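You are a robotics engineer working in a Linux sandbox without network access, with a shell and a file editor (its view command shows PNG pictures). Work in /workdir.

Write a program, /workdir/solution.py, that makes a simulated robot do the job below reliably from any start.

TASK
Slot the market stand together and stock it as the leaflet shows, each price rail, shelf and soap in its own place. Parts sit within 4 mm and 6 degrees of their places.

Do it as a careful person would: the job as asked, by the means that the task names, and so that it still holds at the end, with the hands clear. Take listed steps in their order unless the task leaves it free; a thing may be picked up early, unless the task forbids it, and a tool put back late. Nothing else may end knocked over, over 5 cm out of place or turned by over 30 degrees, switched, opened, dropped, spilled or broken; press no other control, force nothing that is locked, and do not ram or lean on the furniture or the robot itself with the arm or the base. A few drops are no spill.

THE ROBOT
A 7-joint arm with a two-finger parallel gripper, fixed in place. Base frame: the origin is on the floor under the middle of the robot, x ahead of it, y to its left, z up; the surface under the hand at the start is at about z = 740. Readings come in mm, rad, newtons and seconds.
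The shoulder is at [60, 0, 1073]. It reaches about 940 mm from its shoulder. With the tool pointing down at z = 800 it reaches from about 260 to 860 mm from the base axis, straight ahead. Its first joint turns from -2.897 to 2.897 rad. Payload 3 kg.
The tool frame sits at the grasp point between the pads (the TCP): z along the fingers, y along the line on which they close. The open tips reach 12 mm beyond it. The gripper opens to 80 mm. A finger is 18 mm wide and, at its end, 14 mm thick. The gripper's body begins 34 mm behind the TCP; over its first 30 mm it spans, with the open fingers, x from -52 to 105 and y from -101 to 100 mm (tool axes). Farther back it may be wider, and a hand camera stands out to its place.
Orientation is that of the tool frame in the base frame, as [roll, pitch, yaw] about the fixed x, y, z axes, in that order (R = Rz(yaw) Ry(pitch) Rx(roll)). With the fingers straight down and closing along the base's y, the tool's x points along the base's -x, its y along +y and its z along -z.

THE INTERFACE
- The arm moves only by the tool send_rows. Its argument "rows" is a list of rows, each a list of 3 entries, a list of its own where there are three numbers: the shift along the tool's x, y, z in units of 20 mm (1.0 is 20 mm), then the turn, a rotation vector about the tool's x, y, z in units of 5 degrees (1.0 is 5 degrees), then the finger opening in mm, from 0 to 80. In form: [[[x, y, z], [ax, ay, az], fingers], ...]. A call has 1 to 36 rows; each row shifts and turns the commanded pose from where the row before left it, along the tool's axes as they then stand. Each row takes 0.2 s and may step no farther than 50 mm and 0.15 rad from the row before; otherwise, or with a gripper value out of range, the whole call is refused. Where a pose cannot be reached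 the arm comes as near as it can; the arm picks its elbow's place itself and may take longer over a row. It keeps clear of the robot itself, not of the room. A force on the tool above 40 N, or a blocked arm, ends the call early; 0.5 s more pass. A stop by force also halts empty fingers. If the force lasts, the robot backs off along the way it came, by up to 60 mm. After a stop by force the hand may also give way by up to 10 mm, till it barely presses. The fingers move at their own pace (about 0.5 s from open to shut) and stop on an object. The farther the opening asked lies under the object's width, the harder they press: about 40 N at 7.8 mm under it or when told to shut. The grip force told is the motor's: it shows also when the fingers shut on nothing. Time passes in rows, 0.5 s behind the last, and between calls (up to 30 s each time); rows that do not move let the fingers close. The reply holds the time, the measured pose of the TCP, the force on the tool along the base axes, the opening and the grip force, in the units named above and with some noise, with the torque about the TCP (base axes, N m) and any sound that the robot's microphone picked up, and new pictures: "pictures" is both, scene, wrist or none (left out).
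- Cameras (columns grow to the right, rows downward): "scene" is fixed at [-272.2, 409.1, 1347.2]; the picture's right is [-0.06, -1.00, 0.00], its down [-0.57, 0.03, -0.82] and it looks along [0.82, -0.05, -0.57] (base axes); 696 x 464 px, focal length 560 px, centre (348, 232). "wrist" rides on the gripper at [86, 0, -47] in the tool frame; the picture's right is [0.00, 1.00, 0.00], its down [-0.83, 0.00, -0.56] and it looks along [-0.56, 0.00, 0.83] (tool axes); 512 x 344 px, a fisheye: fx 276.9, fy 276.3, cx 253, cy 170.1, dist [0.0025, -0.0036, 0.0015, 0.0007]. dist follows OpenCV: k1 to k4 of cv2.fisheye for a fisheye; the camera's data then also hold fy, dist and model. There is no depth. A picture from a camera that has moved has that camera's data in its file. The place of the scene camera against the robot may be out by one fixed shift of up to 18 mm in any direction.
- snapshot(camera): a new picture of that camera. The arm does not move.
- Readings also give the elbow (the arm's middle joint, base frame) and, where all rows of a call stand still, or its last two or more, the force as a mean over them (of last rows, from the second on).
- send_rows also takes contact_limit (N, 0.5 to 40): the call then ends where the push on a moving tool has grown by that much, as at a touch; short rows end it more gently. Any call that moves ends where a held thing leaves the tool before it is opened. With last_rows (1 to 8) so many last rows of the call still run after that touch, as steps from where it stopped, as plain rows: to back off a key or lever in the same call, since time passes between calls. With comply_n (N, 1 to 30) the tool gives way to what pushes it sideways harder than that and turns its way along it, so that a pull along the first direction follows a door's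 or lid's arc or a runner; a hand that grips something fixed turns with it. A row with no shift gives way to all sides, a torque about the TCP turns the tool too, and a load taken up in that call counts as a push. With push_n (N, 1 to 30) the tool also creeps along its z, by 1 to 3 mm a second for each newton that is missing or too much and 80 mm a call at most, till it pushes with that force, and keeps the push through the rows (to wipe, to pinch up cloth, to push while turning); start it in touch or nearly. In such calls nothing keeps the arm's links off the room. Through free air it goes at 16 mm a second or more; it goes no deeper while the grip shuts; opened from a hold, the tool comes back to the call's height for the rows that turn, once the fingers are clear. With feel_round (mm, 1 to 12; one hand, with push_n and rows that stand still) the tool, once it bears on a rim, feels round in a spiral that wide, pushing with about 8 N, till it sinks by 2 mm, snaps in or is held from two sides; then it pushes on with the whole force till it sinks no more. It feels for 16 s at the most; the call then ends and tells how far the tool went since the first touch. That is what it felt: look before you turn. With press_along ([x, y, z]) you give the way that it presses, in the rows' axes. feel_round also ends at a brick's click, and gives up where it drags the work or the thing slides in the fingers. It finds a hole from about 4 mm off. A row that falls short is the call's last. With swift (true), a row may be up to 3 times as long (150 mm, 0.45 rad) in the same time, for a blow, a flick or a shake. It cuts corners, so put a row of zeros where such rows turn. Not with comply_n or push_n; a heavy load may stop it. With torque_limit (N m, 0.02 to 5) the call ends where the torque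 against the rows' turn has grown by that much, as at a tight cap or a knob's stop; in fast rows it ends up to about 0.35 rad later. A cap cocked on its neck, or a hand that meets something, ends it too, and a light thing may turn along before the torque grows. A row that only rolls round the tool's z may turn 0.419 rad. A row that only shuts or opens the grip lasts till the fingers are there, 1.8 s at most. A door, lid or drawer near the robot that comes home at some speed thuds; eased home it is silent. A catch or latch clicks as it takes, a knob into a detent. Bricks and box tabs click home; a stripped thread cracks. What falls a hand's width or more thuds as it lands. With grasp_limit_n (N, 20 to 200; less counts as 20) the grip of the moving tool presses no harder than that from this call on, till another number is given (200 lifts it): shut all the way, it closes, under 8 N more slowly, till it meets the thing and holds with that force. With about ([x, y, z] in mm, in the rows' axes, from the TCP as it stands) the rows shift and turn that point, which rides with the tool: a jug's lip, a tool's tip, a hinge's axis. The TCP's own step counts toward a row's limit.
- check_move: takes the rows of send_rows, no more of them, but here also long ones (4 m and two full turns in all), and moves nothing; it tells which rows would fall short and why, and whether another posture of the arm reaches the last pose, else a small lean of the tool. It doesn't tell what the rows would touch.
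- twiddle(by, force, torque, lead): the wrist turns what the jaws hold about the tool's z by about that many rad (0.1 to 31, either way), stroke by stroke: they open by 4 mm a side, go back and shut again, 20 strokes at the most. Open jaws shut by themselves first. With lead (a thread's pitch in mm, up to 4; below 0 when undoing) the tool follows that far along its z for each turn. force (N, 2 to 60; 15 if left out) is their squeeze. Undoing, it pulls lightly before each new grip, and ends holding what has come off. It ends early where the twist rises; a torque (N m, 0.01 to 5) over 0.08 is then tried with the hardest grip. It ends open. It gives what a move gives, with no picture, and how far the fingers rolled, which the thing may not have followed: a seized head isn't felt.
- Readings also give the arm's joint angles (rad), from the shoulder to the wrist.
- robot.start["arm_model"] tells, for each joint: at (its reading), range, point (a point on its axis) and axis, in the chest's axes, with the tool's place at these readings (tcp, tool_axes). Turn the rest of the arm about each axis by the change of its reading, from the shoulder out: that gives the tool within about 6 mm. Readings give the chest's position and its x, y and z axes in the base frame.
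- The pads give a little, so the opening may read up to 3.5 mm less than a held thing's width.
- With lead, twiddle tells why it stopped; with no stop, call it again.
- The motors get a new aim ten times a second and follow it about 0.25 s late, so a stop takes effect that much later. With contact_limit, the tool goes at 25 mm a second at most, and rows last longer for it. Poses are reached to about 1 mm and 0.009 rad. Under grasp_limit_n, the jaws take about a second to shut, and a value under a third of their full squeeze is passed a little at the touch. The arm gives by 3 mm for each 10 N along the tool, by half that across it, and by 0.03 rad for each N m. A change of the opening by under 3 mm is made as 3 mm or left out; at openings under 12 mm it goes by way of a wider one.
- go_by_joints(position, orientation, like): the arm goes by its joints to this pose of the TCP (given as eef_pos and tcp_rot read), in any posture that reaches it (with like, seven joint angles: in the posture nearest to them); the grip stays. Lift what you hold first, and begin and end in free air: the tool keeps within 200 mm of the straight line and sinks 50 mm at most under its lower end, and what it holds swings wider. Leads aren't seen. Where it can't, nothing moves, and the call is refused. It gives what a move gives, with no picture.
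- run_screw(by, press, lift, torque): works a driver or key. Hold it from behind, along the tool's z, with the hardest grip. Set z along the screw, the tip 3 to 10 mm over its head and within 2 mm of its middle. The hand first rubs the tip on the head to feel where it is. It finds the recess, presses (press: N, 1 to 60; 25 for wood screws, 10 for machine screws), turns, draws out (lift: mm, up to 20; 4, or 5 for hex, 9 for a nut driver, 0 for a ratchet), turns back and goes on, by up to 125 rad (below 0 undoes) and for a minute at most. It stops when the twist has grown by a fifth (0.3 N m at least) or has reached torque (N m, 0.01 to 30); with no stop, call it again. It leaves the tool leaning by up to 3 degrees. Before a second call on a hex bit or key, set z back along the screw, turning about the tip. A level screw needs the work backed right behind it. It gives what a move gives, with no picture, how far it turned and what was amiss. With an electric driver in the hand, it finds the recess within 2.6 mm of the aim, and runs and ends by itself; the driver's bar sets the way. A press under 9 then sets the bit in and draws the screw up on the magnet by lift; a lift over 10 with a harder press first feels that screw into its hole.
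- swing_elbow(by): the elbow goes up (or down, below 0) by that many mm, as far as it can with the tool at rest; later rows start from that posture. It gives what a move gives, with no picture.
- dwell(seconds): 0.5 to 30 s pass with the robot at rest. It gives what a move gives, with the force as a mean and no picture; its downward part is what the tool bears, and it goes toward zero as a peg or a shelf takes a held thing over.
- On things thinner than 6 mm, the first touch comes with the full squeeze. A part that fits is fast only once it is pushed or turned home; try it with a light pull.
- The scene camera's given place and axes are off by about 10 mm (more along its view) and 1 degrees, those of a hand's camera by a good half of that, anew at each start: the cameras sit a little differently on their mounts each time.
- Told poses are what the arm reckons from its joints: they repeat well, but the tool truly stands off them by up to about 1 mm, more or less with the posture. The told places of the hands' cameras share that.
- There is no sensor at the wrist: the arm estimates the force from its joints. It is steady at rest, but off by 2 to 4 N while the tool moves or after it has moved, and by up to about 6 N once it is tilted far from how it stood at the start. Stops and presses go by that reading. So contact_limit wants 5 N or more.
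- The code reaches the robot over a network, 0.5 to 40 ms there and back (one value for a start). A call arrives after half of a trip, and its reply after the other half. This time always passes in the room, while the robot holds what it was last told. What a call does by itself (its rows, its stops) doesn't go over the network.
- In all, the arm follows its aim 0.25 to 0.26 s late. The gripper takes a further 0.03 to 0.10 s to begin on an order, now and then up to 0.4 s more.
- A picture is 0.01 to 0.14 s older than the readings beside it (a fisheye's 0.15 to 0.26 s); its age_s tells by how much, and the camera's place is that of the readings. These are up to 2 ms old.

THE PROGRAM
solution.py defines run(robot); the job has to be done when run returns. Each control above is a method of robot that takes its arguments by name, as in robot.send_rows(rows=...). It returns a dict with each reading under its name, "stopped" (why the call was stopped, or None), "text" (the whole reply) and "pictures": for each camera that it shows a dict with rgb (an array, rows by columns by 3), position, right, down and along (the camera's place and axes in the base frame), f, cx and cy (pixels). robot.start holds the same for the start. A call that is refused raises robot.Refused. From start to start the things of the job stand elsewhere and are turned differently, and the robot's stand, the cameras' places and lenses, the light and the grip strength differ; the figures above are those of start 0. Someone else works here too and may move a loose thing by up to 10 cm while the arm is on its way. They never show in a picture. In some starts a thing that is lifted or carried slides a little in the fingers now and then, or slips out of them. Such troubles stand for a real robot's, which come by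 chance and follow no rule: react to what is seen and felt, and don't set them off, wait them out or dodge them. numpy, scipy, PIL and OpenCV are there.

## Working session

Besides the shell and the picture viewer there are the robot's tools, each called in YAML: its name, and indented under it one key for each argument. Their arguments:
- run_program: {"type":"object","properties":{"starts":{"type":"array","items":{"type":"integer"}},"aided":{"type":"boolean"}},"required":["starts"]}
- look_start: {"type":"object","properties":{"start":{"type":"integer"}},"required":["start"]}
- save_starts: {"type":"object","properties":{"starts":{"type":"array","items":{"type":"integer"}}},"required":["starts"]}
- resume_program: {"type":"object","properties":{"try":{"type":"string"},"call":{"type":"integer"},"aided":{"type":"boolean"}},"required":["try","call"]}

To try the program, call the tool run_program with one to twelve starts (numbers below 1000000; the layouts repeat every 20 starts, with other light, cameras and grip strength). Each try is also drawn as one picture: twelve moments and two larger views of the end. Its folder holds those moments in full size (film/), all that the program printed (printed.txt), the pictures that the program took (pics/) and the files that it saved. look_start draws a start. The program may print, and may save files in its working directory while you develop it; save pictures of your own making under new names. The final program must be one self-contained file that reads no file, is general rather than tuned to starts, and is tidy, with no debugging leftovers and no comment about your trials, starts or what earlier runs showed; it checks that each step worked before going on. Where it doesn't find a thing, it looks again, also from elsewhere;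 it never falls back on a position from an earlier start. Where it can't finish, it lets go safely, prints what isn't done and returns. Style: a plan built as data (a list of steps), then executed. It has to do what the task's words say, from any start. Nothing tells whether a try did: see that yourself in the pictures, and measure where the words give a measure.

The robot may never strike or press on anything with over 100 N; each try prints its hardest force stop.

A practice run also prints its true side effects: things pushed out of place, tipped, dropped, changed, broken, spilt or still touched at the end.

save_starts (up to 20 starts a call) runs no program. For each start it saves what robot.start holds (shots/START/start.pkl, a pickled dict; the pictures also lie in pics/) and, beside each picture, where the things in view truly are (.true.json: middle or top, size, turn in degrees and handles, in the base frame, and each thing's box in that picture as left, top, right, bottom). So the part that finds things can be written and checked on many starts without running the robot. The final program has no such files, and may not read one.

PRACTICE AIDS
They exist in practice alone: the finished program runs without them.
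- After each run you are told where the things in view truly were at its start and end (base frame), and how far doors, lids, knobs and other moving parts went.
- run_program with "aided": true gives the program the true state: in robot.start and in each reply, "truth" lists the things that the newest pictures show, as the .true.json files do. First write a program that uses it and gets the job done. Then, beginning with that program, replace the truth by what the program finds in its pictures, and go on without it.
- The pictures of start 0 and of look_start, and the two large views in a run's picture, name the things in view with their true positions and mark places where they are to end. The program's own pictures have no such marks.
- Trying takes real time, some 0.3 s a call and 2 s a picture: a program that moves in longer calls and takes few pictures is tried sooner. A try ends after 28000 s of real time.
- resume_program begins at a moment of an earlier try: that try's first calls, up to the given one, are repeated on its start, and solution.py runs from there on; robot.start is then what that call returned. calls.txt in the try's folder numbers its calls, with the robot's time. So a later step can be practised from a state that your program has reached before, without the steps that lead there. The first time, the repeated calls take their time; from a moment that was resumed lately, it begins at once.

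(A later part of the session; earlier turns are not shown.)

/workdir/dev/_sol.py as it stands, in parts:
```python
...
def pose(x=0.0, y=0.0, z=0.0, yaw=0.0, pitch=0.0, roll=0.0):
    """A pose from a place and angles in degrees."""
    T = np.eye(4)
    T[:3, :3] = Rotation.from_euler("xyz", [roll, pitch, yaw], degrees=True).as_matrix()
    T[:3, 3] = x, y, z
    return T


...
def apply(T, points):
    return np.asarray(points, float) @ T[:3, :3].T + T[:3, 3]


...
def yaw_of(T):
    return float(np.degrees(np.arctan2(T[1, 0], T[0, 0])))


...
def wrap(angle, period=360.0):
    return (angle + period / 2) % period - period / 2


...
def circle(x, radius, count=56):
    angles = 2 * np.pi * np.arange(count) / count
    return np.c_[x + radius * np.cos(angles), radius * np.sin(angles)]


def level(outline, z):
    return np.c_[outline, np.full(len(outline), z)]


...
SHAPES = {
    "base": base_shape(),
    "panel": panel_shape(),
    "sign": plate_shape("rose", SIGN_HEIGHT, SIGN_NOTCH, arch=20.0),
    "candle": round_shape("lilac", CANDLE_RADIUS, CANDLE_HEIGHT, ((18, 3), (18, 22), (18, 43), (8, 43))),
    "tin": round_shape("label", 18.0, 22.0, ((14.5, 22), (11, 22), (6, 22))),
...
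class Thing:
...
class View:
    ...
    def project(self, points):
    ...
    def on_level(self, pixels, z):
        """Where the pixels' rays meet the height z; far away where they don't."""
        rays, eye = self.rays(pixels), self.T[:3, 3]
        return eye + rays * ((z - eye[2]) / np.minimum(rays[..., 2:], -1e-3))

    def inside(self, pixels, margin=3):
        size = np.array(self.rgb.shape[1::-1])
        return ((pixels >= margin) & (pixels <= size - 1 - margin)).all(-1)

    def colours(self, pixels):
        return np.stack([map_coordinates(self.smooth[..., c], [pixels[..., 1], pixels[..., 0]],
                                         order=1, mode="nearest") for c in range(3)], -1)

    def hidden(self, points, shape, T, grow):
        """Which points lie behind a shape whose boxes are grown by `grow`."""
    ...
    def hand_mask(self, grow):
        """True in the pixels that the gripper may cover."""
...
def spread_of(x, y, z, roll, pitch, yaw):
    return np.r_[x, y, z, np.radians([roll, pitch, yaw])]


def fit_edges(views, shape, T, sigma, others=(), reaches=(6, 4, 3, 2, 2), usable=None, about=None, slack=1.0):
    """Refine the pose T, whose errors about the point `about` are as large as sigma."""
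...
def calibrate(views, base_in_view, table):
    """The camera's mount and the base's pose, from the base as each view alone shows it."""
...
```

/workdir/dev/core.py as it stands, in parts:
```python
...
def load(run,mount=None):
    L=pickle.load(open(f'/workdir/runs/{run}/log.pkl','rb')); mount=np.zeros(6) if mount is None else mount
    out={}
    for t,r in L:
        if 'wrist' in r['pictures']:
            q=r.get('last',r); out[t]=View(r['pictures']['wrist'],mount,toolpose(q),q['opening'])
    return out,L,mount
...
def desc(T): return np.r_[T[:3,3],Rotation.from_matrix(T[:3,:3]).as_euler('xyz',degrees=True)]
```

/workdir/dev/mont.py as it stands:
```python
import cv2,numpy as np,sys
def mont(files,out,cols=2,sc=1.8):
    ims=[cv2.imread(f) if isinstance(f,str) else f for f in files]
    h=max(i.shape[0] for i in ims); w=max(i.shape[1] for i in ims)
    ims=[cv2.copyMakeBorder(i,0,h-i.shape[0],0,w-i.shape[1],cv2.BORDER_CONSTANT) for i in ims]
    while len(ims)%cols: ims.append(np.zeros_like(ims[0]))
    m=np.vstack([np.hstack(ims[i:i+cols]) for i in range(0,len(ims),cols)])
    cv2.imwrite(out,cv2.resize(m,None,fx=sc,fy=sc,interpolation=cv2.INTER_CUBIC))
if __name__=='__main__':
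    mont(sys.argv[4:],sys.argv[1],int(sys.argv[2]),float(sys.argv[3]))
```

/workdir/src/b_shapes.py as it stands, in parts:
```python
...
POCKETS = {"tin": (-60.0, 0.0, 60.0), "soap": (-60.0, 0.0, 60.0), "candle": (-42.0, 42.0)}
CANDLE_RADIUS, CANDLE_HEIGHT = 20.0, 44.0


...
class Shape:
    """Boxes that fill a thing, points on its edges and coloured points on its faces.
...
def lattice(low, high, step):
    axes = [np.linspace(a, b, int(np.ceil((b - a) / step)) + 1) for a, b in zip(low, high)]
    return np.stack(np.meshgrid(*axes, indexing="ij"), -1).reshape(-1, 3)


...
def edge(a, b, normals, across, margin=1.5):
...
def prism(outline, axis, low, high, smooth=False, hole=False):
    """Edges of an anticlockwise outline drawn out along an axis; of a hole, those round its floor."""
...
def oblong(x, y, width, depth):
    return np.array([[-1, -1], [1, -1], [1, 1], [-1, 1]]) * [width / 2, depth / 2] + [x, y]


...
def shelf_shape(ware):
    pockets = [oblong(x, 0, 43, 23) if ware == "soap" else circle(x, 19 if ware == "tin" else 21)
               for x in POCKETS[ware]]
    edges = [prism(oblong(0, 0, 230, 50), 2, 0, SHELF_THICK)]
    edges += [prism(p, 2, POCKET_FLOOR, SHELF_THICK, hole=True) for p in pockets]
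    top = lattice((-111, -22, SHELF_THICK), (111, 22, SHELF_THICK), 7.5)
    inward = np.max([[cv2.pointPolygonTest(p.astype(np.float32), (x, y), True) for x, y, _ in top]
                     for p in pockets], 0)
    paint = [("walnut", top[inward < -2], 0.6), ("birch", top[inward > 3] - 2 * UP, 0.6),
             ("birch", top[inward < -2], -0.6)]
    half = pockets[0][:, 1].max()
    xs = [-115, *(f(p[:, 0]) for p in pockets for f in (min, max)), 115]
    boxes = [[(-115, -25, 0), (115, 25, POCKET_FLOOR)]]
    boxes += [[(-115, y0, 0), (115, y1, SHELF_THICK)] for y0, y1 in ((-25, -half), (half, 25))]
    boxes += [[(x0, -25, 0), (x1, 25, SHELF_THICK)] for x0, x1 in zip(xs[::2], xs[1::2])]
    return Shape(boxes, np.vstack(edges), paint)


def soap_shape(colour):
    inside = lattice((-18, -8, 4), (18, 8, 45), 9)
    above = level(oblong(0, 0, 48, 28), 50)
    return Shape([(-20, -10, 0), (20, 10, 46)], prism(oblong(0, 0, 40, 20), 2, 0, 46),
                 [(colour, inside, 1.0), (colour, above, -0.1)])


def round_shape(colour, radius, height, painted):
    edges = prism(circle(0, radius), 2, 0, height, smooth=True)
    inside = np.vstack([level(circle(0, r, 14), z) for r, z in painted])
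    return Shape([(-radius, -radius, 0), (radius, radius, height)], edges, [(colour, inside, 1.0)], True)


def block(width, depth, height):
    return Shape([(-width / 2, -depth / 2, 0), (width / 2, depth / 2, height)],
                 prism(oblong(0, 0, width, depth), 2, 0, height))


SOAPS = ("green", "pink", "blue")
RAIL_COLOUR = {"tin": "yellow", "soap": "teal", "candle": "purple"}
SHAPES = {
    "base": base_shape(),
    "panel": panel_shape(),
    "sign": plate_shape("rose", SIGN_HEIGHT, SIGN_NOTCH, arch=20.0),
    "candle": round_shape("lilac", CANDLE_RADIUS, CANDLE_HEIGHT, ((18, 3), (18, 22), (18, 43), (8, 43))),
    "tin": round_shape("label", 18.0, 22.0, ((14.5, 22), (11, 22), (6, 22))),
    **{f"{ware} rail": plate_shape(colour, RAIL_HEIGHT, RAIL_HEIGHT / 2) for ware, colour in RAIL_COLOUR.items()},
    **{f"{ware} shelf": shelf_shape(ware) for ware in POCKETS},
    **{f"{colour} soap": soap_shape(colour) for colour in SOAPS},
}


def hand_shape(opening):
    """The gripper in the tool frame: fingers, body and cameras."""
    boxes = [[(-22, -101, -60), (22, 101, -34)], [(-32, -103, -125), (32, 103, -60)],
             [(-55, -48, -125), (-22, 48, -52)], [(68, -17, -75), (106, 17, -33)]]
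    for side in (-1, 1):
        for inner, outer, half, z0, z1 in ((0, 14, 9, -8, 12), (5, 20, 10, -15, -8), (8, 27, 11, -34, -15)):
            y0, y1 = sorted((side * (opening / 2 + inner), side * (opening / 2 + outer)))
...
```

View /workdir/v/lf.png

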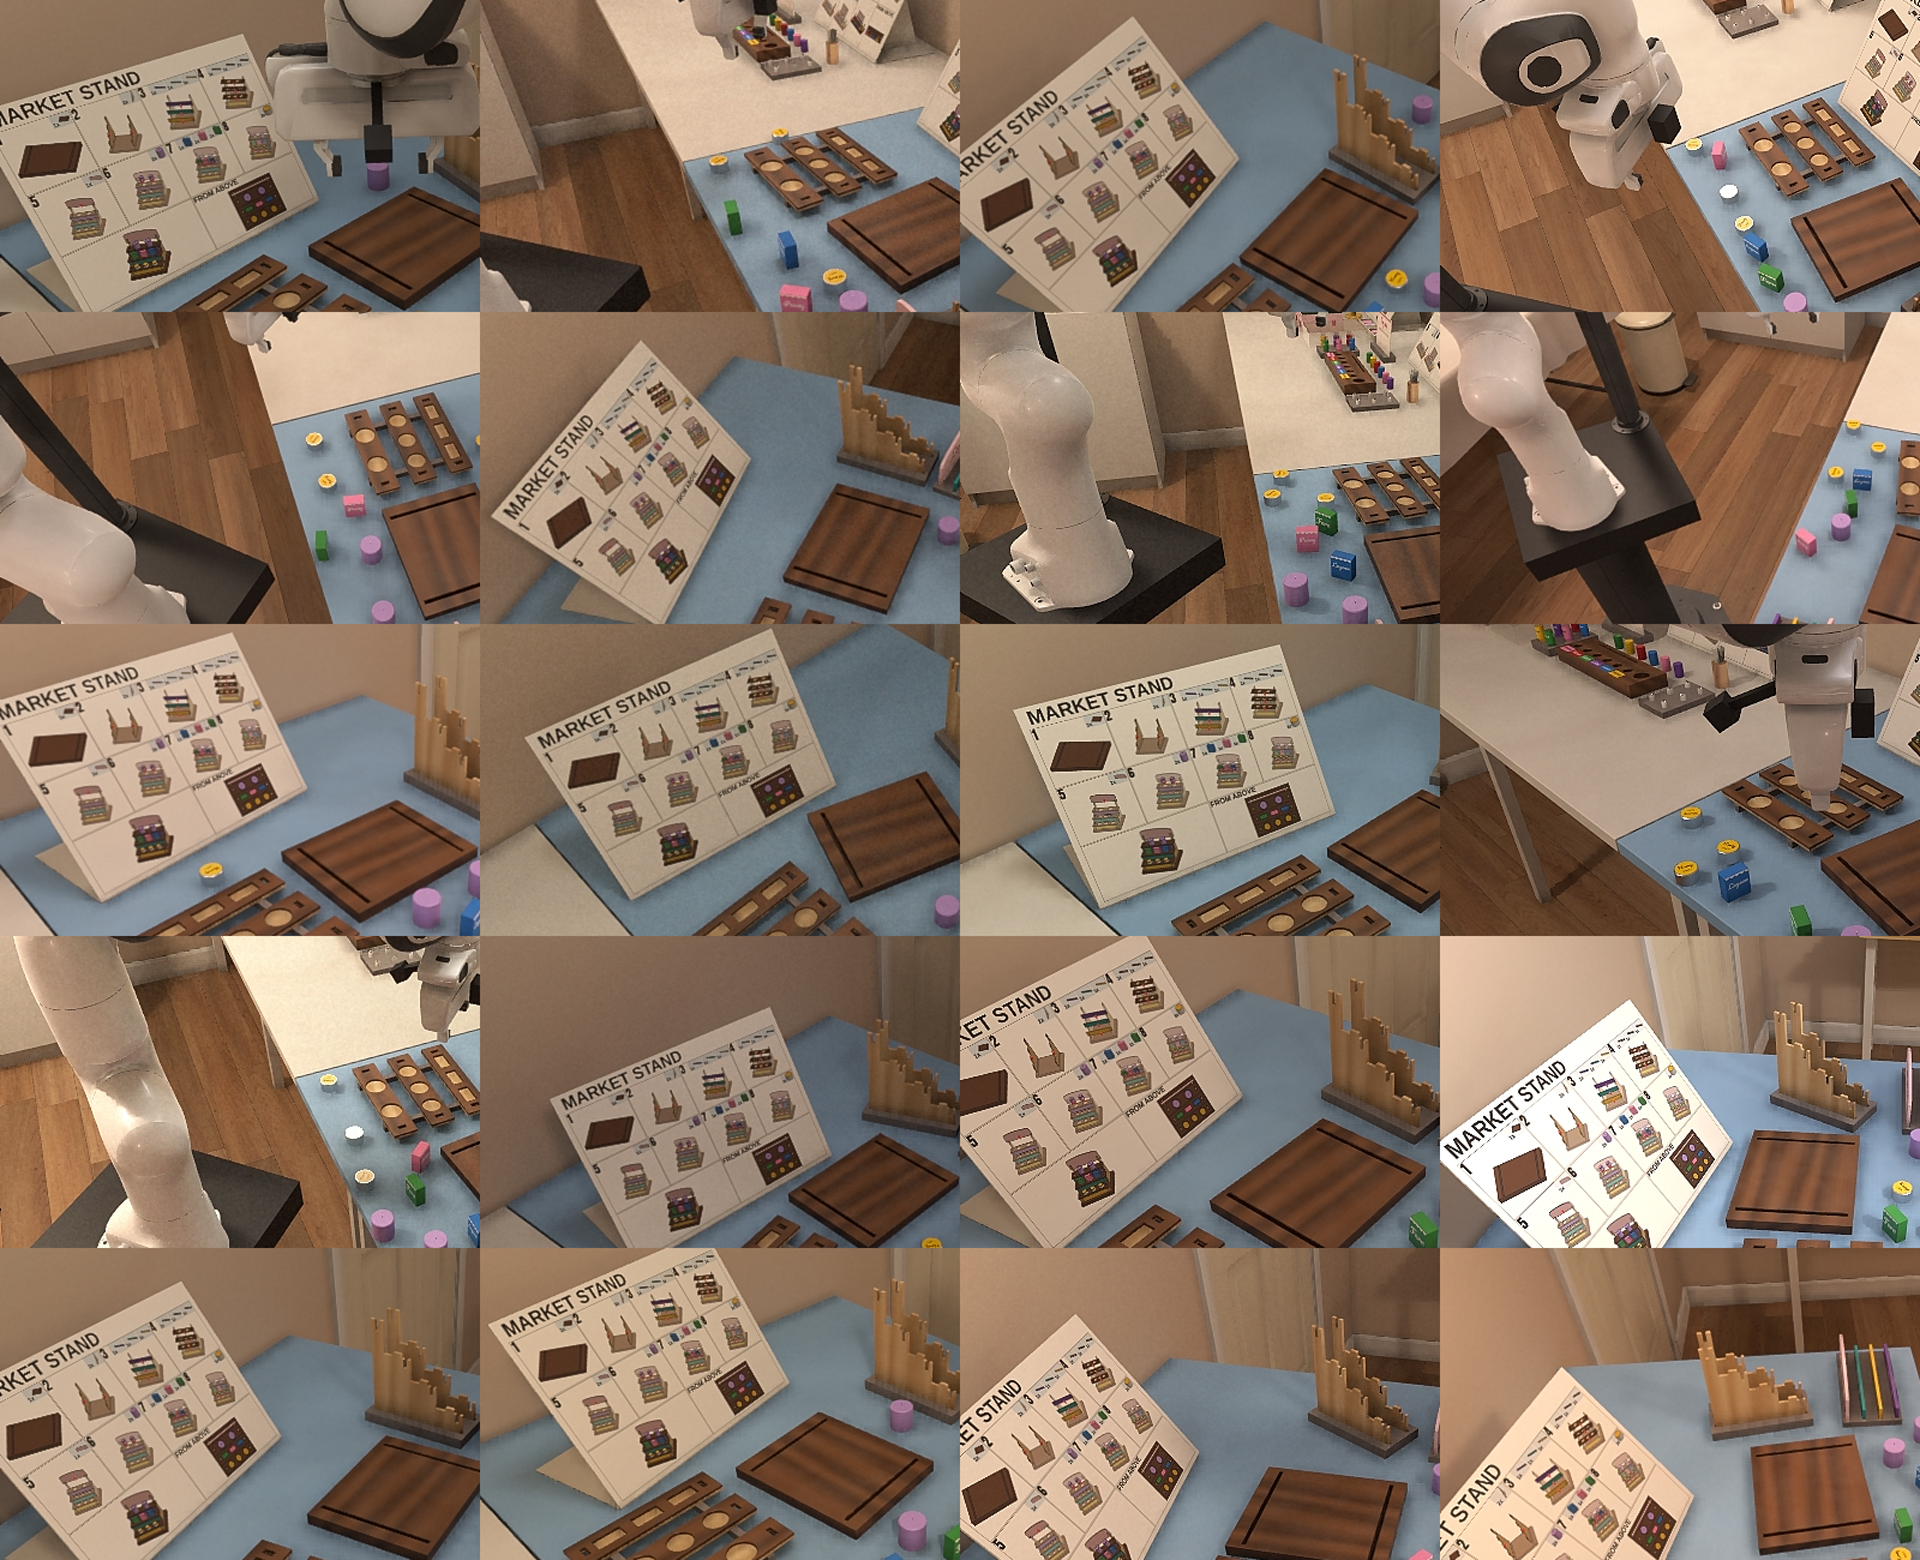

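```bash
cd /workdir/dev && cat > t10.py <<'E'
from core import *
import time
RUNS=(1,3,4,9,10,11,13,16,17,18)
def truth(L):
    tr={}
    for t,r in L:
        for x in r.get('truth',[]): tr[(x['name'],tuple(x['centre']))]=x
    return list(tr.values())
def tpose(x): return pose(x['centre'][0],x['centre'][1],x['foot_top_z'][0],x['yaw'])
if __name__=='__main__':
  M={}
  for s in RUNS:
    V,L,m=load(f'006_start{s}')
    B=tpose([x for x in truth(L) if x['name']=='stand base'][0])
    vs=[V[f'c{i}'] for i in range(4)]
    t0=time.time()
    fs=[fit_edges([v],SHAPES['base'],B,spread_of(15,15,15,2,2,2),reaches=(16,12,8,4,2,2),slack=12) for v in vs]
    T,sh=calibrate(vs,[f.T for f in fs],740)
    print(s,[round(f.share,2) for f in fs],round(sh,3),desc(T)-desc(B),m[:3],np.degrees(m[3:]),round(time.time()-t0,1))
    M[s]=m
  pickle.dump(M,open('mounts.pkl','wb'))
E
python t10.py
```

```text
1 [1.0, 0.77, 1.0, 1.0] 0.998 [-0.31  0.19 -0.6   0.01  0.   -0.65] [ 4.37 -0.76  9.82] [-0.12 -0.24  0.45] 0.1
3 [1.0, 1.0, 1.0, 0.94] 0.959 [ 0.63 -0.51  1.65  0.02  0.   -0.21] [-4.99 -3.83 -6.39] [0.02 0.49 0.33] 0.1
4 [1.0, 0.82, 1.0, 1.0] 0.999 [ 1.97  0.82  1.63  0.01 -0.04  0.19] [ -3.3   -1.91 -12.83] [ 0.48  0.86 -0.42] 0.1
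9 [1.0, 1.0, 1.0, 1.0] 0.999 [ 0.12  1.64  0.38  0.03 -0.02 -0.56] [-4.7  -4.06 -4.32] [-0.53 -0.22  0.3 ] 0.1
10 [1.0, 1.0, 1.0, 1.0] 0.998 [-0.94 -1.54  0.37 -0.03 -0.   -1.33] [ 3.69 -5.7   0.22] [ 0.2  -0.46  1.49] 0.1
11 [1.0, 1.0, 1.0, 0.74] 0.955 [-0.83  0.19  1.18  0.03  0.01  0.51] [ 0.02 -6.03  0.92] [-0.57  0.17 -0.34] 0.1
13 [1.0, 0.71, 1.0, 1.0] 1.0 [-0.44 -1.69  0.27 -0.02 -0.03  0.25] [-0.58  1.89  7.42] [-0.19  0.56  0.24] 0.1
16 [1.0, 0.69, 1.0, 1.0] 0.999 [ 0.11  0.72  0.77 -0.03  0.04  0.05] [-3.13  6.27  1.98] [-0.15  0.28 -0.43] 0.1
17 [1.0, 0.99, 0.84, 0.97] 0.975 [ 0.01  0.71  1.49 -0.01 -0.    0.07] [ 1.29 -1.91  7.32] [0.3  0.03 0.39] 0.1
18 [1.0, 1.0, 1.0, 0.98] 0.998 [-0.66 -0.18 -0.15 -0.04  0.   -0.98] [-2.33  3.53  0.76] [-0.04 -0.19  0.4 ] 0.1
```

```bash
cd /workdir/dev && cat > t11.py <<'E'
from t10 import *
M={}
for s in RUNS:
    V,L,m=load(f'006_start{s}')
    B=tpose([x for x in truth(L) if x['name']=='stand base'][0])
    vs=[V[k] for k in ('c0','c1','c2','c3','o0','o1','o2')]
    T=B
    for it in range(2):
        fs=[fit_edges([v],SHAPES['base'],T,spread_of(15,15,15,2,2,2)/(1,8)[it],reaches=((16,12,8,4,2,2),(4,3,2,2))[it],slack=12) for v in vs]
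        use=[i for i,f in enumerate(fs) if f.share>0.85 and f.count>100]
        T,sh=calibrate([vs[i] for i in use],[fs[i].T for i in use],740)
    print(s,[round(f.share,2) for f in fs],round(sh,3),desc(T)-desc(B),m[:3],np.degrees(m[3:]))
    M[s]=m
pickle.dump(M,open('mounts.pkl','wb'))
E
python t11.py
```

```text
1 [1.0, 0.99, 1.0, 1.0, 0.99, 1.0, 0.99] 0.992 [-0.21  0.14 -0.34 -0.03  0.03  0.27] [ 1.51 -0.78  9.67] [-0.15  0.3  -0.3 ]
3 [1.0, 1.0, 1.0, 0.96, 0.99, 1.0, 0.98] 0.976 [ 0.64 -0.52  1.62  0.02 -0.02  0.16] [-5.87 -4.24 -6.35] [-0.06  0.65  0.01]
4 [1.0, 1.0, 1.0, 1.0, 0.98, 1.0, 1.0] 0.996 [ 1.96  0.75  1.96  0.02 -0.   -0.  ] [ -3.08  -1.89 -13.25] [ 0.45  0.82 -0.23]
9 [1.0, 1.0, 1.0, 1.0, 1.0, 1.0, 0.98] 0.996 [ 0.1   1.55  0.59 -0.02 -0.02  0.08] [-6.14 -4.24 -4.58] [-0.59  0.05 -0.28]
10 [1.0, 1.0, 1.0, 1.0, 0.99, 1.0, 0.98] 0.996 [-0.8  -1.61  0.39 -0.09  0.01  0.1 ] [ 1.33 -5.51  0.49] [ 0.24 -0.01  0.17]
11 [1.0, 1.0, 1.0, 0.97, 1.0, 0.95, 0.95] 0.958 [-0.92  0.23  1.13  0.02  0.01 -0.01] [ 1.83 -5.93  0.85] [-0.55 -0.14  0.1 ]
13 [1.0, 1.0, 1.0, 1.0, 0.98, 1.0, 0.98] 0.996 [-0.37 -1.64  0.2  -0.06 -0.01  0.33] [-0.25  1.85  7.7 ] [-0.2   0.51  0.14]
16 [1.0, 1.0, 1.0, 1.0, 0.97, 1.0, 1.0] 0.995 [ 0.12  0.71  0.54 -0.05  0.07 -0.35] [-2.3   6.27  2.01] [-0.13  0.12 -0.07]
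17 [1.0, 0.99, 1.0, 0.97, 0.98, 1.0, 0.98] 0.978 [ 0.11  0.74  1.59 -0.   -0.    0.33] [ 0.94 -1.89  7.4 ] [0.29 0.1  0.17]
18 [1.0, 1.0, 1.0, 0.98, 0.98, 1.0, 1.0] 0.994 [-0.41 -0.34 -0.11  0.02  0.13 -0.1 ] [-4.81  5.08  1.13] [ 0.21  0.28 -0.37]
```

```bash
cd /workdir/dev && cat > t12.py <<'E'
from t10 import *
M=pickle.load(open('mounts.pkl','rb'))
def feat(c):
    l=np.log(c+6.0); return np.stack([l[...,0]-l[...,1],l[...,2]-l[...,1],l.mean(-1)],-1)
S={}
def add(k,s,f): S.setdefault(k,{}).setdefault(s,[]).append(f)
for s in RUNS:
    V,L,m=load(f'006_start{s}',M[s]); tr=truth(L)
    px=np.vstack([V[k].smooth.reshape(-1,3) for k in ('o0','o1','o2')])
    f=feat(px); tb=np.median(f[(f[:,1]-f[:,0]>0.12)&(f[:,0]<-0.02)],0)
    print(s,tb)
    things=[]
    for x in tr:
        n=x['name']; T=tpose(x)
        k={'stand base':'base','stepped side panel':'panel','arched sign':'sign','balm tin':'tin','price rail':'tin rail','guest soap':'green soap'}.get(n,n)
        things.append(Thing(k,SHAPES[k],T))
    for th in things:
        for cl,pts,w in th.shape.paint:
            if w<0: continue
            if th.kind=='tin': pts=level(circle(0,12,20),22)
            fs=[]
            for k,v in V.items():
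                if k=='start': continue
                P=apply(th.T,pts); uv=v.project(P); ok=v.inside(uv)
                P,uv=P[ok],uv[ok]
                ok=~v.hand_mask(3)[uv[:,1].round().astype(int),uv[:,0].round().astype(int)]
                for o in things:
                    if o is not th: ok&=~v.hidden(P,o.shape,o.T,1)
                fs.append(feat(v.colours(uv[ok]))-tb)
            fs=np.vstack(fs); md=np.median(fs,0)
            if not len(fs): continue
            if 'rail' in th.kind: cl='teal' if md[0]<0 else 'purple' if md[1]>0 else 'yellow'
            if th.kind=='green soap': cl='pink' if md[0]>0.3 else 'blue' if md[1]>0 else 'green'
            if 'shelf' in th.kind: cl+='_shelf'
            add(cl,s,fs)
    for k in ('o0','o1','o2'):
        f=feat(V[k].smooth)-tb
        msk=((f[...,0]>0.25)&(f[...,1]>0.02)&(f[...,2]>-0.5)).astype(np.uint8)
        msk=cv2.erode(msk,np.ones((9,9),np.uint8))>0
        add('lilac',s,f[msk])
pickle.dump(S,open('cols.pkl','wb'))
for k,d in S.items():
    a=np.vstack([np.vstack(x) for x in d.values()])
    per=np.array([np.median(np.vstack(x),0) for x in d.values()])
    print(f'{k:14s}',np.median(a,0),'p10',np.percentile(a,10,0),'p90',np.percentile(a,90,0),'run sd',per.std(0))
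E
python t12.py 2>&1 | grep -v Warn
```

```text
1 [-0.07  0.06  4.71]
3 [-0.07  0.06  4.87]
4 [-0.08  0.06  4.79]
9 [-0.1   0.05  4.94]
10 [-0.1   0.03  4.93]
11 [-0.12  0.09  4.66]
13 [-0.08  0.06  4.82]
16 [-0.08  0.05  4.76]
17 [-0.1   0.06  4.83]
18 [-0.07  0.07  4.91]
walnut         [ 0.5  -0.41 -0.6 ] p10 [ 0.45 -0.48 -0.8 ] p90 [ 0.55 -0.33 -0.41] run sd [0.01 0.01 0.06]
dark           [ 0.66 -0.57 -1.67] p10 [ 0.49 -0.71 -2.19] p90 [ 0.76 -0.35 -1.21] run sd [0.02 0.03 0.08]
table          [ 0.03 -0.02 -0.24] p10 [-0.   -0.21 -0.54] p90 [ 0.34  0.   -0.01] run sd [0.01 0.   0.07]
birch          [ 0.41 -0.46 -0.33] p10 [ 0.37 -0.52 -0.62] p90 [ 0.45 -0.4  -0.13] run sd [0.01 0.01 0.08]
yellow         [ 0.39 -1.12 -0.14] p10 [ 0.37 -1.3  -0.3 ] p90 [ 0.41 -0.96 -0.01] run sd [0.01 0.05 0.08]
teal           [-0.53 -0.15 -0.44] p10 [-0.64 -0.16 -0.61] p90 [-0.43 -0.13 -0.27] run sd [0.02 0.01 0.08]
purple         [ 0.53  0.42 -0.32] p10 [ 0.47  0.36 -0.5 ] p90 [ 0.56  0.48 -0.21] run sd [0.01 0.01 0.06]
rose           [ 0.4  -0.15  0.01] p10 [ 0.35 -0.19 -0.24] p90 [ 0.44 -0.12  0.3 ] run sd [0.03 0.01 0.14]
walnut_shelf   [ 0.49 -0.39 -0.51] p10 [ 0.41 -0.48 -0.74] p90 [ 0.54 -0.29 -0.31] run sd [0.02 0.03 0.09]
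birch_shelf    [ 0.38 -0.45  0.03] p10 [ 0.35 -0.49 -0.21] p90 [ 0.42 -0.42  0.19] run sd [0.01 0.01 0.06]
label          [ 0.38 -1.3  -0.02] p10 [ 0.28 -1.93 -0.27] p90 [ 0.42 -0.61  0.3 ] run sd [0.03 0.16 0.09]
green          [-0.33 -0.59 -0.5 ] p10 [-0.45 -0.79 -1.04] p90 [-0.08 -0.3  -0.26] run sd [0.02 0.04 0.07]
pink           [0.65 0.07 0.01] p10 [ 0.47  0.02 -0.46] p90 [0.75 0.13 0.25] run sd [0.03 0.01 0.06]
blue           [-0.31  0.27 -0.33] p10 [-0.44  0.13 -0.83] p90 [-0.08  0.33 -0.11] run sd [0.03 0.02 0.1 ]
lilac          [0.41 0.16 0.17] p10 [ 0.37  0.09 -0.14] p90 [0.71 0.2  0.29] run sd [0.02 0.01 0.04]
```

```bash
cd /workdir/dev && cat > t13.py <<'E'
from t10 import *
from scipy.optimize import least_squares
M=pickle.load(open('mounts.pkl','rb'))
def feat(c):
    l=np.log(c+6.0); return np.stack([l[...,0]-l[...,1],l[...,2]-l[...,1],l.mean(-1)],-1)
def ortho(v,T,x0,x1,z0,z1,res=0.5):
    xs=np.arange(x0,x1,res); zs=np.arange(z1,z0,-res)
    P=np.stack(np.broadcast_arrays(xs[None],0*xs[None],zs[:,None]),-1)
    uv=v.project(apply(T,P)).astype(np.float32)
    return cv2.remap(v.rgb,uv[...,0],uv[...,1],cv2.INTER_CUBIC)
if __name__=='__main__':
  for s in (1,3,4,9,11,13,17,18):
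    V,L,m=load(f'006_start{s}',M[s])
    px=np.vstack([V[k].smooth.reshape(-1,3) for k in ('o0','o1','o2')])
    f=feat(px); tb=np.median(f[(f[:,1]-f[:,0]>0.12)&(f[:,0]<-0.02)],0)
    obs=[]
    for k,v in V.items():
        if k=='start': continue
        f=feat(v.smooth)-tb
        dark=((f[...,2]<-0.45)&(f[...,0]>0.3)).astype(np.uint8)
        cs,h=cv2.findContours(dark,cv2.RETR_CCOMP,cv2.CHAIN_APPROX_NONE)
        for i,c in enumerate(cs):
            if h[0,i,3]<0 and 500<cv2.contourArea(c)<4000 and (h[0,:,3]==i).sum()>=6:
                q=cv2.approxPolyDP(cv2.convexHull(c),4,True)[:,0]
                if len(q)==4: obs.append((k,v,q.astype(float)))
    B=tpose([x for x in truth(L) if x['name']=='stand base'][0]); b=np.degrees(np.arctan2(B[1,3],B[0,3]-60))
    def res(x):
        T=pose(x[0],x[1],x[2],x[3],0,x[4]); P=apply(T,[(a*x[5]/2,0,c*x[6]/2) for a in(-1,1) for c in(-1,1)])
        out=[]
        for k,v,q in obs:
            uv=v.project(P); from scipy.optimize import linear_sum_assignment as ls
            d=(uv-uv.mean(0))[:,None]-(q-q.mean(0))[None]; i,j=ls((d**2).sum(-1)); out.append((uv[i]-q[j]).ravel())
        return np.concatenate(out)
    if len(obs)<2: print(s,len(obs)); continue
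    c=obs[0][1].on_level(obs[0][2].mean(0),790)
    r=least_squares(res,[c[0],c[1],790,b-90,-30,80,65],loss='soft_l1')
    x=r.x; T=pose(x[0],x[1],x[2],x[3],0,x[4])
    print(s,[o[0] for o in obs],x,np.abs(r.fun).mean().round(2),'yaw-b',round(x[3]-b+90),'r',np.hypot(x[0]-60,x[1]).round())
    if s==9:
        im=ortho(V['c1'],T,-330,120,-80,150,0.3)[...,::-1].copy()
        for xx in range(-320,120,20): cv2.putText(im,str(xx),(int((xx+330)/.3)-8,im.shape[0]-5),0,0.4,(0,0,255)); cv2.line(im,(int((xx+330)/.3),im.shape[0]-30),(int((xx+330)/.3),im.shape[0]-18),(0,0,255))
        for zz in range(-80,150,10): cv2.putText(im,str(zz),(im.shape[1]-35,int((150-zz)/.3)+4),0,0.4,(0,0,255)); cv2.line(im,(im.shape[1]-55,int((150-zz)/.3)),(im.shape[1]-40,int((150-zz)/.3)),(0,0,255))
        cv2.imwrite('/workdir/v/lf.png',im)
E
python t13.py
```

```text
1 ['o1', 'o2', 'c0', 'c1', 'c2', 'c3'] [682.86 612.97 784.68 -46.47 -31.65  78.78  62.29] 0.72 yaw-b 3 r 874.0
3 ['o0', 'o1', 'o1', 'o2', 'c0', 'c1', 'c2', 'c3', 'c3'] [588.11 676.48 786.53 -40.73 -32.08  79.01  63.69] 53.23 yaw-b 1 r 858.0
4 ['o0', 'o1', 'o1', 'o2', 'c0', 'c0', 'c1'] [706.78 604.67 787.73 -30.63 -32.69  78.73  62.43] 40.22 yaw-b 15 r 885.0
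9 ['o0', 'o1', 'o1', 'c0', 'c1', 'c2', 'c3'] [568.95 627.85 785.41 -52.58 -30.08  79.81  65.22] 13.41 yaw-b -7 r 808.0
11 ['o1', 'o2', 'c0', 'c1', 'c2', 'c3'] [656.38 708.67 784.94 -50.63 -29.49  79.4   63.81] 1.1 yaw-b -11 r 926.0
13 ['o0', 'o1', 'o2', 'c1', 'c2', 'c2'] [618.62 657.34 786.21 -52.24 -30.    78.74  64.29] 27.96 yaw-b -7 r 863.0
17 ['o1', 'o2', 'c0', 'c1'] [635.24 720.66 784.77 -32.38 -30.66  77.58  65.15] 0.74 yaw-b 2 r 922.0
18 ['o0', 'o1', 'o1', 'o2', 'c0', 'c1', 'c3'] [1062.   -149.62  783.99  -81.79  -30.89   80.2    64.08] 31.01 yaw-b 19 r 1013.0
```

View /workdir/v/lf.png

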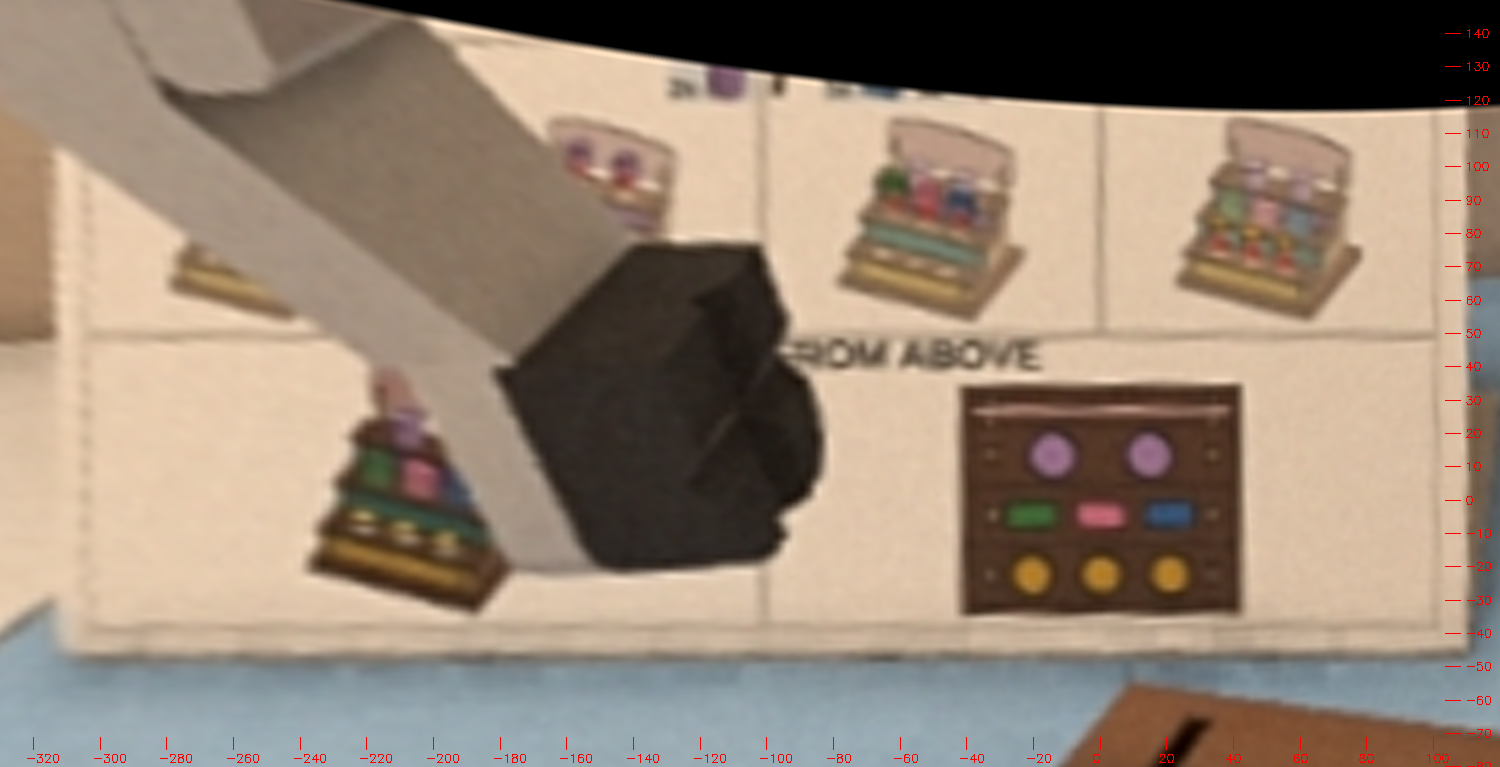

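```bash
cd /workdir && python - <<'E'
import re
p='src/b_shapes.py'; s=open(p).read()
s=s.replace('''CANDLE_RADIUS, CANDLE_HEIGHT = 20.0, 44.0
''','''CANDLE_RADIUS, CANDLE_HEIGHT = 20.0, 43.5
PLAN_SCALE = 0.342                    # of the leaflet's view from above
''')
s=s.replace('''oblong(x, 0, 43, 23) if ware == "soap" else circle(x, 19 if ware == "tin" else 21)''','''oblong(x, 0, 41.6, 21.8) if ware == "soap" else circle(x, 18.7 if ware == "tin" else 20.6)''')
a=s.index('def soap_shape'); b=s.index('def block(')
s=s[:a]+'''def soap_shape(colour):
    inside = lattice((-18, -8, 4), (18, 8, 45), 12)
    beside = level(circle(0, 1, 16) * [29, 17], 46)
    return Shape([(-20, -10, 0), (20, 10, 46)], prism(oblong(0, 0, 40, 20), 2, 0, 46),
                 [(colour, inside, 1.2), (colour, beside, -0.3)])


def candle_shape():
    edges = prism(circle(0, CANDLE_RADIUS), 2, 2.5, CANDLE_HEIGHT, smooth=True)
    inside = np.vstack([level(circle(0, r, 12), z) for r, z in ((18, 5), (18, 24), (18, 43), (8, 43))])
    return Shape([(-20, -20, 0), (20, 20, CANDLE_HEIGHT)], edges[edges[:, 2, 2] > -0.5],
                 [("lilac", inside, 1.2), ("lilac", level(circle(0, 26, 16), 43), -0.3)], True)


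def tin_shape():
    """Its metal mirrors what stands round it, so only the lid's label gives an edge."""
    edges = prism(circle(0, 15.7), 2, 0, 22, smooth=True)
    edges = edges[edges[:, 2, 2] > 0.5]
    edges[:, 3], edges[:, 4:] = UP, 6 * edges[:, 3:4]
    inside = np.vstack([level(circle(0, r, 14), 22) for r in (14, 11, 6)])
    return Shape([(-18, -18, 0), (18, 18, 22)], edges,
                 [("label", inside, 1.2), ("label", level(circle(0, 23, 16), 22), -1.0)], True)


def leaflet_shape():
    """The board, about the middle of its view from above, which lies in the x-y plane."""
    rim = oblong(0, 0, 244 * PLAN_SCALE, 200 * PLAN_SCALE)
    ring = np.vstack([np.linspace(a, b, 8) for a, b in zip(rim, np.roll(rim, 1, 0))])
    edges = prism(rim, 2, -1, 0)
    edges = edges[edges[:, 2, 2] > 0.5]
    edges[:, 3], edges[:, 4:] = UP, 6 * edges[:, 3:4]
    print_ = level(lattice((-30, -28), (30, 20), 4), 0)
    paint = [("ink", level(0.92 * ring, 0), 0.6), ("paper", level(1.12 * ring, 0), 0.4),
             *((colour, print_, 2.0) for colour in ("lilac", "yellow"))]
    return Shape([(-315, -50, -8), (113, 300, -0.5)], edges, paint)


'''+s[b:]
s=s.replace('''    "candle": round_shape("lilac", CANDLE_RADIUS, CANDLE_HEIGHT, ((18, 3), (18, 22), (18, 43), (8, 43))),
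    "tin": round_shape("label", 18.0, 22.0, ((14.5, 22), (11, 22), (6, 22))),
''','''    "candle": candle_shape(),
    "tin": tin_shape(),
    "leaflet": leaflet_shape(),
''')
s=s.replace("indexing=\"ij\"), -1).reshape(-1, 3)","indexing=\"ij\"), -1).reshape(-1, len(axes))")
open(p,'w').write(s)
E
cat > src/d_search.py <<'E'
# ---------------------------------------------------------------- finding things by their colours

# Log of red / green, log of blue / green and log brightness, each against the table's; their spreads.
COLOURS = {
    "table": ((0.00, 0.00, -0.15), (0.05, 0.04, 0.35)),
    "walnut": ((0.50, -0.40, -0.60), (0.05, 0.06, 0.22)),
    "dark": ((0.55, -0.50, -1.60), (0.20, 0.20, 0.30)),
    "birch": ((0.40, -0.46, -0.20), (0.04, 0.05, 0.27)),
    "grey": ((0.25, -0.18, -0.60), (0.05, 0.05, 0.30)),
    "paper": ((0.22, -0.21, 0.30), (0.05, 0.05, 0.25)),
    "yellow": ((0.38, -1.20, -0.08), (0.07, 0.25, 0.30)),
    "teal": ((-0.50, -0.15, -0.45), (0.13, 0.05, 0.30)),
    "purple": ((0.52, 0.41, -0.35), (0.07, 0.06, 0.25)),
    "rose": ((0.40, -0.15, 0.00), (0.05, 0.04, 0.28)),
    "lilac": ((0.41, 0.16, 0.05), (0.05, 0.05, 0.30)),
    "green": ((-0.30, -0.58, -0.55), (0.14, 0.14, 0.35)),
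    "pink": ((0.65, 0.07, -0.05), (0.08, 0.05, 0.30)),
    "blue": ((-0.32, 0.27, -0.40), (0.10, 0.05, 0.35)),
}


def tints(rgb):
    logs = np.log(rgb + 6.0)
    return np.stack([logs[..., 0] - logs[..., 1], logs[..., 2] - logs[..., 1], logs.mean(-1)], -1)


def bluish(rgb):
    tint = tints(rgb)
    return (tint[..., 1] - tint[..., 0] > 0.09) & (tint[..., 0] < -0.03)


def classify(view, table_tint):
    """Give the view, for each colour, a picture of how surely each pixel has it."""
    tint = (tints(view.smooth) - table_tint).astype(np.float32)
    like = {name: np.exp(-0.5 * (((tint - np.float32(mean)) / np.float32(spread)) ** 2).sum(-1))
            for name, (mean, spread) in COLOURS.items()}
    total = sum(like.values()) + 0.004
    classes = {name: value / total for name, value in like.items()}
    glare = (view.smooth[..., 0] > 235) & (view.smooth[..., 1] > 205)
    classes["label"] = np.maximum(classes["yellow"], 0.7 * glare)
    classes["paper"] = np.maximum(classes["paper"], glare)
    classes["ink"] = classes["walnut"] + classes["dark"]
    view.classes, view.free = classes, ~view.hand_mask(2.0)


def sample(view, colour, points):
    """How surely the points have the colour in a view, and which of them it shows."""
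    pixels = view.project(points)
    shown = view.inside(pixels, 0)
    column, row = np.moveaxis(np.round(pixels * shown[..., None]).astype(int), -1, 0)
    shown &= view.free[row, column]
    return view.classes[colour][row, column] * shown, shown


def likeness(views, shape, poses):
    """For each pose, how well the views bear out the shape's colours; about 1 at best."""
    score = np.zeros(len(poses))
    for colour, points, weight in shape.paint:
        points = points[::1 + len(points) // 90]
        world = points @ poses[:, :3, :3].transpose(0, 2, 1) + poses[:, None, :3, 3]
        hits, shown = np.sum([np.sum(sample(view, colour, world), -1) for view in views], 0)
        score += weight * hits / (shown + 0.15 * len(points))
    return score


def turned_to(rest, spots):
    """Poses for rows of x, y and yaw, of a thing whose height and tilt are those of `rest`."""
    poses = np.tile(np.eye(4), (len(spots), 1, 1))
    poses[:, :3, :3] = Rotation.from_euler("z", spots[:, 2:], degrees=True).as_matrix()
    poses[:, :2, 3] = spots[:, :2]
    return poses @ rest


def search(views, shape, rest, allowed, tries=1500, keep=6):
    """The likeliest poses of a thing at rest, best first; `allowed` picks among rows of x, y."""
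    random = np.random.default_rng(0)
    colour, points, _ = max(shape.paint, key=lambda coat: coat[2])
    spots = [np.zeros((0, 3))]
    for view in views:
        pixels = np.argwhere((view.classes[colour] > 0.5) & view.free)[:, ::-1]
        if len(pixels):
            yaws = random.uniform(-180, 180, 10 * tries) * (not shape.round)
            poses = turned_to(rest, np.c_[0 * yaws, 0 * yaws, yaws])
            held = np.einsum("nij,nj->ni", poses[:, :3, :3], random.choice(points, len(yaws))) + poses[:, :3, 3]
            seen = view.on_level(random.choice(pixels, len(yaws)), held[:, 2:])
            spots.append(np.c_[(seen - held)[:, :2], yaws])
    spots = np.vstack(spots)
    spots = random.permutation(spots[allowed(spots[:, :2])])[:tries]
    if not len(spots):
        return []
    spots, found = spots[np.argsort(-likeness(views, shape, turned_to(rest, spots)))], []
    while len(spots) and len(found) < keep:
        best = spots[0]
        spots = spots[np.linalg.norm(wrap(spots - best, np.array([1e6, 1e6, 360])), axis=1) > 25]
        for spread in (12, 8, 5, 3, 2, 1):
            steps = random.normal(size=(70, 3)) * spread * random.integers(0, 2, (70, 3))
            steps[:, 2] *= 50 / shape.radius * (not shape.round)
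            near = best + np.vstack([np.zeros(3), steps])
            scores = likeness(views, shape, turned_to(rest, near)) - 9 * ~allowed(near[:, :2])
            best = near[scores.argmax()]
        found.append((float(scores.max()), turned_to(rest, best[None])[0]))
    return sorted(found, key=lambda entry: -entry[0])


E
cd dev && cat > t14.py <<'E'
from t10 import *
M=pickle.load(open('mounts.pkl','rb'))
REST={'base':0,'panel':4,'sign':4,'rail':4,'shelf':14,'soap':0,'tin':0,'candle':0}
NAME={'stand base':'base','stepped side panel':'panel','arched sign':'sign','balm tin':'tin','price rail':'rail','guest soap':'soap'}
for s in (RUNS if len(sys.argv)<2 else map(int,sys.argv[1:])):
    V,L,m=load(f'006_start{s}',M[s]); tr=truth(L)
    ov=[V[k] for k in ('o0','o1','o2')]; vs=ov+[V[k] for k in ('c1','c2')]
    px=np.vstack([v.smooth.reshape(-1,3) for v in ov]); tb=np.median(tints(px[bluish(px)]),0)
    for v in vs: classify(v,tb)
    pts=np.vstack([v.on_level(np.argwhere(cv2.erode((v.classes['table']>0.8).astype(np.uint8),np.ones((5,5)))>0)[::7,::-1],740) for v in ov])
    pts=pts[np.hypot(pts[:,0]-60,pts[:,1])<1100]
    from scipy.spatial import ConvexHull
    H=ConvexHull(pts[:,:2]).equations
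    allowed=lambda p:(p@H[:,:2].T+H[:,2]).max(1)<25
    line=f'{s}: '; t0=time.time()
    for kind,shape in SHAPES.items():
        fam=kind.split()[-1]
        rest=pose(z=785,roll=60) if kind=='leaflet' else pose(z=740+REST[fam])
        r=search(vs,shape,rest,allowed,3000 if fam in('panel','leaflet','shelf','base') else 1000)
        n={'panel':2,'tin':3,'candle':2}.get(kind,1)
        out=[]
        for sc,T in r:
            if all(gap(T,o[1])>25 for o in out): out.append((sc,T))
        line+=f'{kind}['
        for i,(sc,T) in enumerate(out[:n+1]):
            c=[(gap(T,tpose(x)),wrap(yaw_of(T)-x['yaw'],360 if fam=='panel' else 180)) for x in tr if NAME.get(x['name'],x['name']) in (fam,kind)]
            e=min(c) if c else (0,0)
            if shape.round: e=(e[0],0)
            line+=(f'{sc:.2f}' + ('' if e[0]<4 and abs(e[1])<5 else f'!({e[0]:.0f},{e[1]:.0f})')+' ') if i<n else f'|{sc:.2f}'
        line+='] '
    print(line,round(time.time()-t0,1))
E
python t14.py
```

```text
1: base[1.71 |1.33] panel[0.70!(11,-4) 0.66!(111,-44) |0.62] sign[0.86!(6,-1) |0.78] candle[1.07 ] tin[0.83 0.76 0.72 |0.47] leaflet[1.54 ] tin rail[0.94 |0.76] soap rail[0.90 |0.75] candle rail[0.92 |0.73] tin shelf[0.98 |0.72] soap shelf[0.89!(80,-1) |0.81] candle shelf[0.96 |0.70] green soap[1.01 ] pink soap[1.01 ] blue soap[1.04 ]  3.9
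3: base[1.70 |1.37] panel[0.78 0.64!(142,-35) |0.61] sign[0.90 |0.78] candle[1.06 0.89 ] tin[1.06 0.99 0.97 |0.47] leaflet[1.58 |1.34] tin rail[0.90!(8,-1) |0.70] soap rail[0.93 |0.72] candle rail[0.91 |0.85] tin shelf[1.02 |0.95] soap shelf[0.93!(77,-1) |0.56] candle shelf[0.93 |0.67] green soap[1.06 ] pink soap[0.90 ] blue soap[1.01 ]  3.9
4: base[1.78!(4,-0) |1.49] panel[0.72!(14,-0) 0.59!(79,-1) |0.59] sign[0.91 |0.82] candle[1.11 1.08 ] tin[0.95!(5,0) 0.93 0.79 |0.41] leaflet[1.35 |1.33] tin rail[0.92 |0.73] soap rail[0.94 |0.74] candle rail[0.94 |0.78] tin shelf[1.03 |0.95] soap shelf[0.93!(81,1) |0.68] candle shelf[1.00 |0.70] green soap[0.22!(4,-41) |0.13] pink soap[1.02 ] blue soap[1.02 ]  3.9
9: base[1.69!(5,0) |1.32] panel[0.73 0.71!(6,-3) |0.54] sign[0.83!(15,-1) |0.77] candle[1.07 1.04 ] tin[1.07 0.99 0.91 |0.49] leaflet[1.45 |1.39] tin rail[0.94 |0.79] soap rail[0.93 |0.78] candle rail[0.93 |0.76] tin shelf[0.95!(79,1) |0.57] soap shelf[0.87!(83,1) |0.54] candle shelf[0.89 |0.66] green soap[0.89!(5,-16) ] pink soap[0.97!(4,6) ] blue soap[1.02 ]  3.9
10: base[1.71 |1.32] panel[0.76 0.67!(119,2) |0.65] sign[0.88!(5,0) |0.66] candle[1.03 1.00 ] tin[0.91 0.90 0.89 |0.53] leaflet[1.37 |1.32] tin rail[0.93 |0.82] soap rail[0.93 |0.72] candle rail[0.94 |0.69] tin shelf[1.04!(4,-1) |0.73] soap shelf[0.54!(288,53) ] candle shelf[0.96!(5,1) |0.60] green soap[1.07 ] pink soap[0.88 ] blue soap[0.85 ]  4.0
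11: base[1.70 |1.30] panel[0.74 0.70 |0.59] sign[0.93 |0.77] candle[1.07 1.05 ] tin[0.92 0.69 0.60 |0.55] leaflet[1.46 |1.45] tin rail[0.93 |0.79] soap rail[0.94 |0.75] candle rail[0.94 |0.78] tin shelf[0.56!(263,31) ] soap shelf[1.03 |0.56] candle shelf[0.72!(47,61) |0.71] green soap[1.03 ] pink soap[1.04 ] blue soap[0.97 ]  4.0
13: base[1.68 |1.32] panel[0.74 0.63!(58,4) |0.53] sign[0.89 |0.77] candle[1.05 1.01 ] tin[0.97 0.86 0.81 |0.51] leaflet[1.51 ] tin rail[0.90 |0.68] soap rail[0.92 ] candle rail[0.92 |0.80] tin shelf[1.08 |0.82] soap shelf[1.00!(80,-1) |0.75] candle shelf[1.03!(5,0) |0.71] green soap[1.03 ] pink soap[0.97 ] blue soap[1.01 ]  3.9
16: base[1.67 |1.34] panel[0.68!(106,-23) 0.68!(63,154) |0.63] sign[0.92!(5,-1) |0.74] candle[1.03 1.00 ] tin[1.05 0.93 0.89 |0.51] leaflet[1.43 |1.39] tin rail[0.92 |0.64] soap rail[0.94 |0.76] candle rail[0.93!(6,0) |0.79] tin shelf[1.08 |0.63] soap shelf[0.51!(308,45) |0.51] candle shelf[1.03 |0.71] green soap[1.04 ] pink soap[1.03 ] blue soap[0.96 ]  4.0
17: base[1.69 |1.38] panel[0.78 0.56!(137,124) |0.53] sign[0.91!(9,-0) |0.78] candle[1.06 1.02 ] tin[0.70 0.69 0.57 |0.45] leaflet[1.54 |1.35] tin rail[0.90!(8,-1) |0.74] soap rail[0.94 |0.83] candle rail[0.93 |0.76] tin shelf[0.71!(61,-2) |0.61] soap shelf[0.64!(95,-3) |0.55] candle shelf[1.06 |0.55] green soap[1.01 ] pink soap[0.98 ] blue soap[1.01 ]  3.7
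18: base[1.64 |1.34] panel[0.71 0.60 |0.58] sign[0.88 |0.71] candle[1.06 1.05 ] tin[1.06 1.01 0.98 |0.42] leaflet[1.44 |1.38] tin rail[0.91 |0.66] soap rail[0.91 |0.77] candle rail[0.90 |0.82] tin shelf[1.09 |0.92] soap shelf[0.76!(101,0) |0.63] candle shelf[1.07 |0.75] green soap[1.07 ] pink soap[1.02 ] blue soap[0.92 ]  3.9
```

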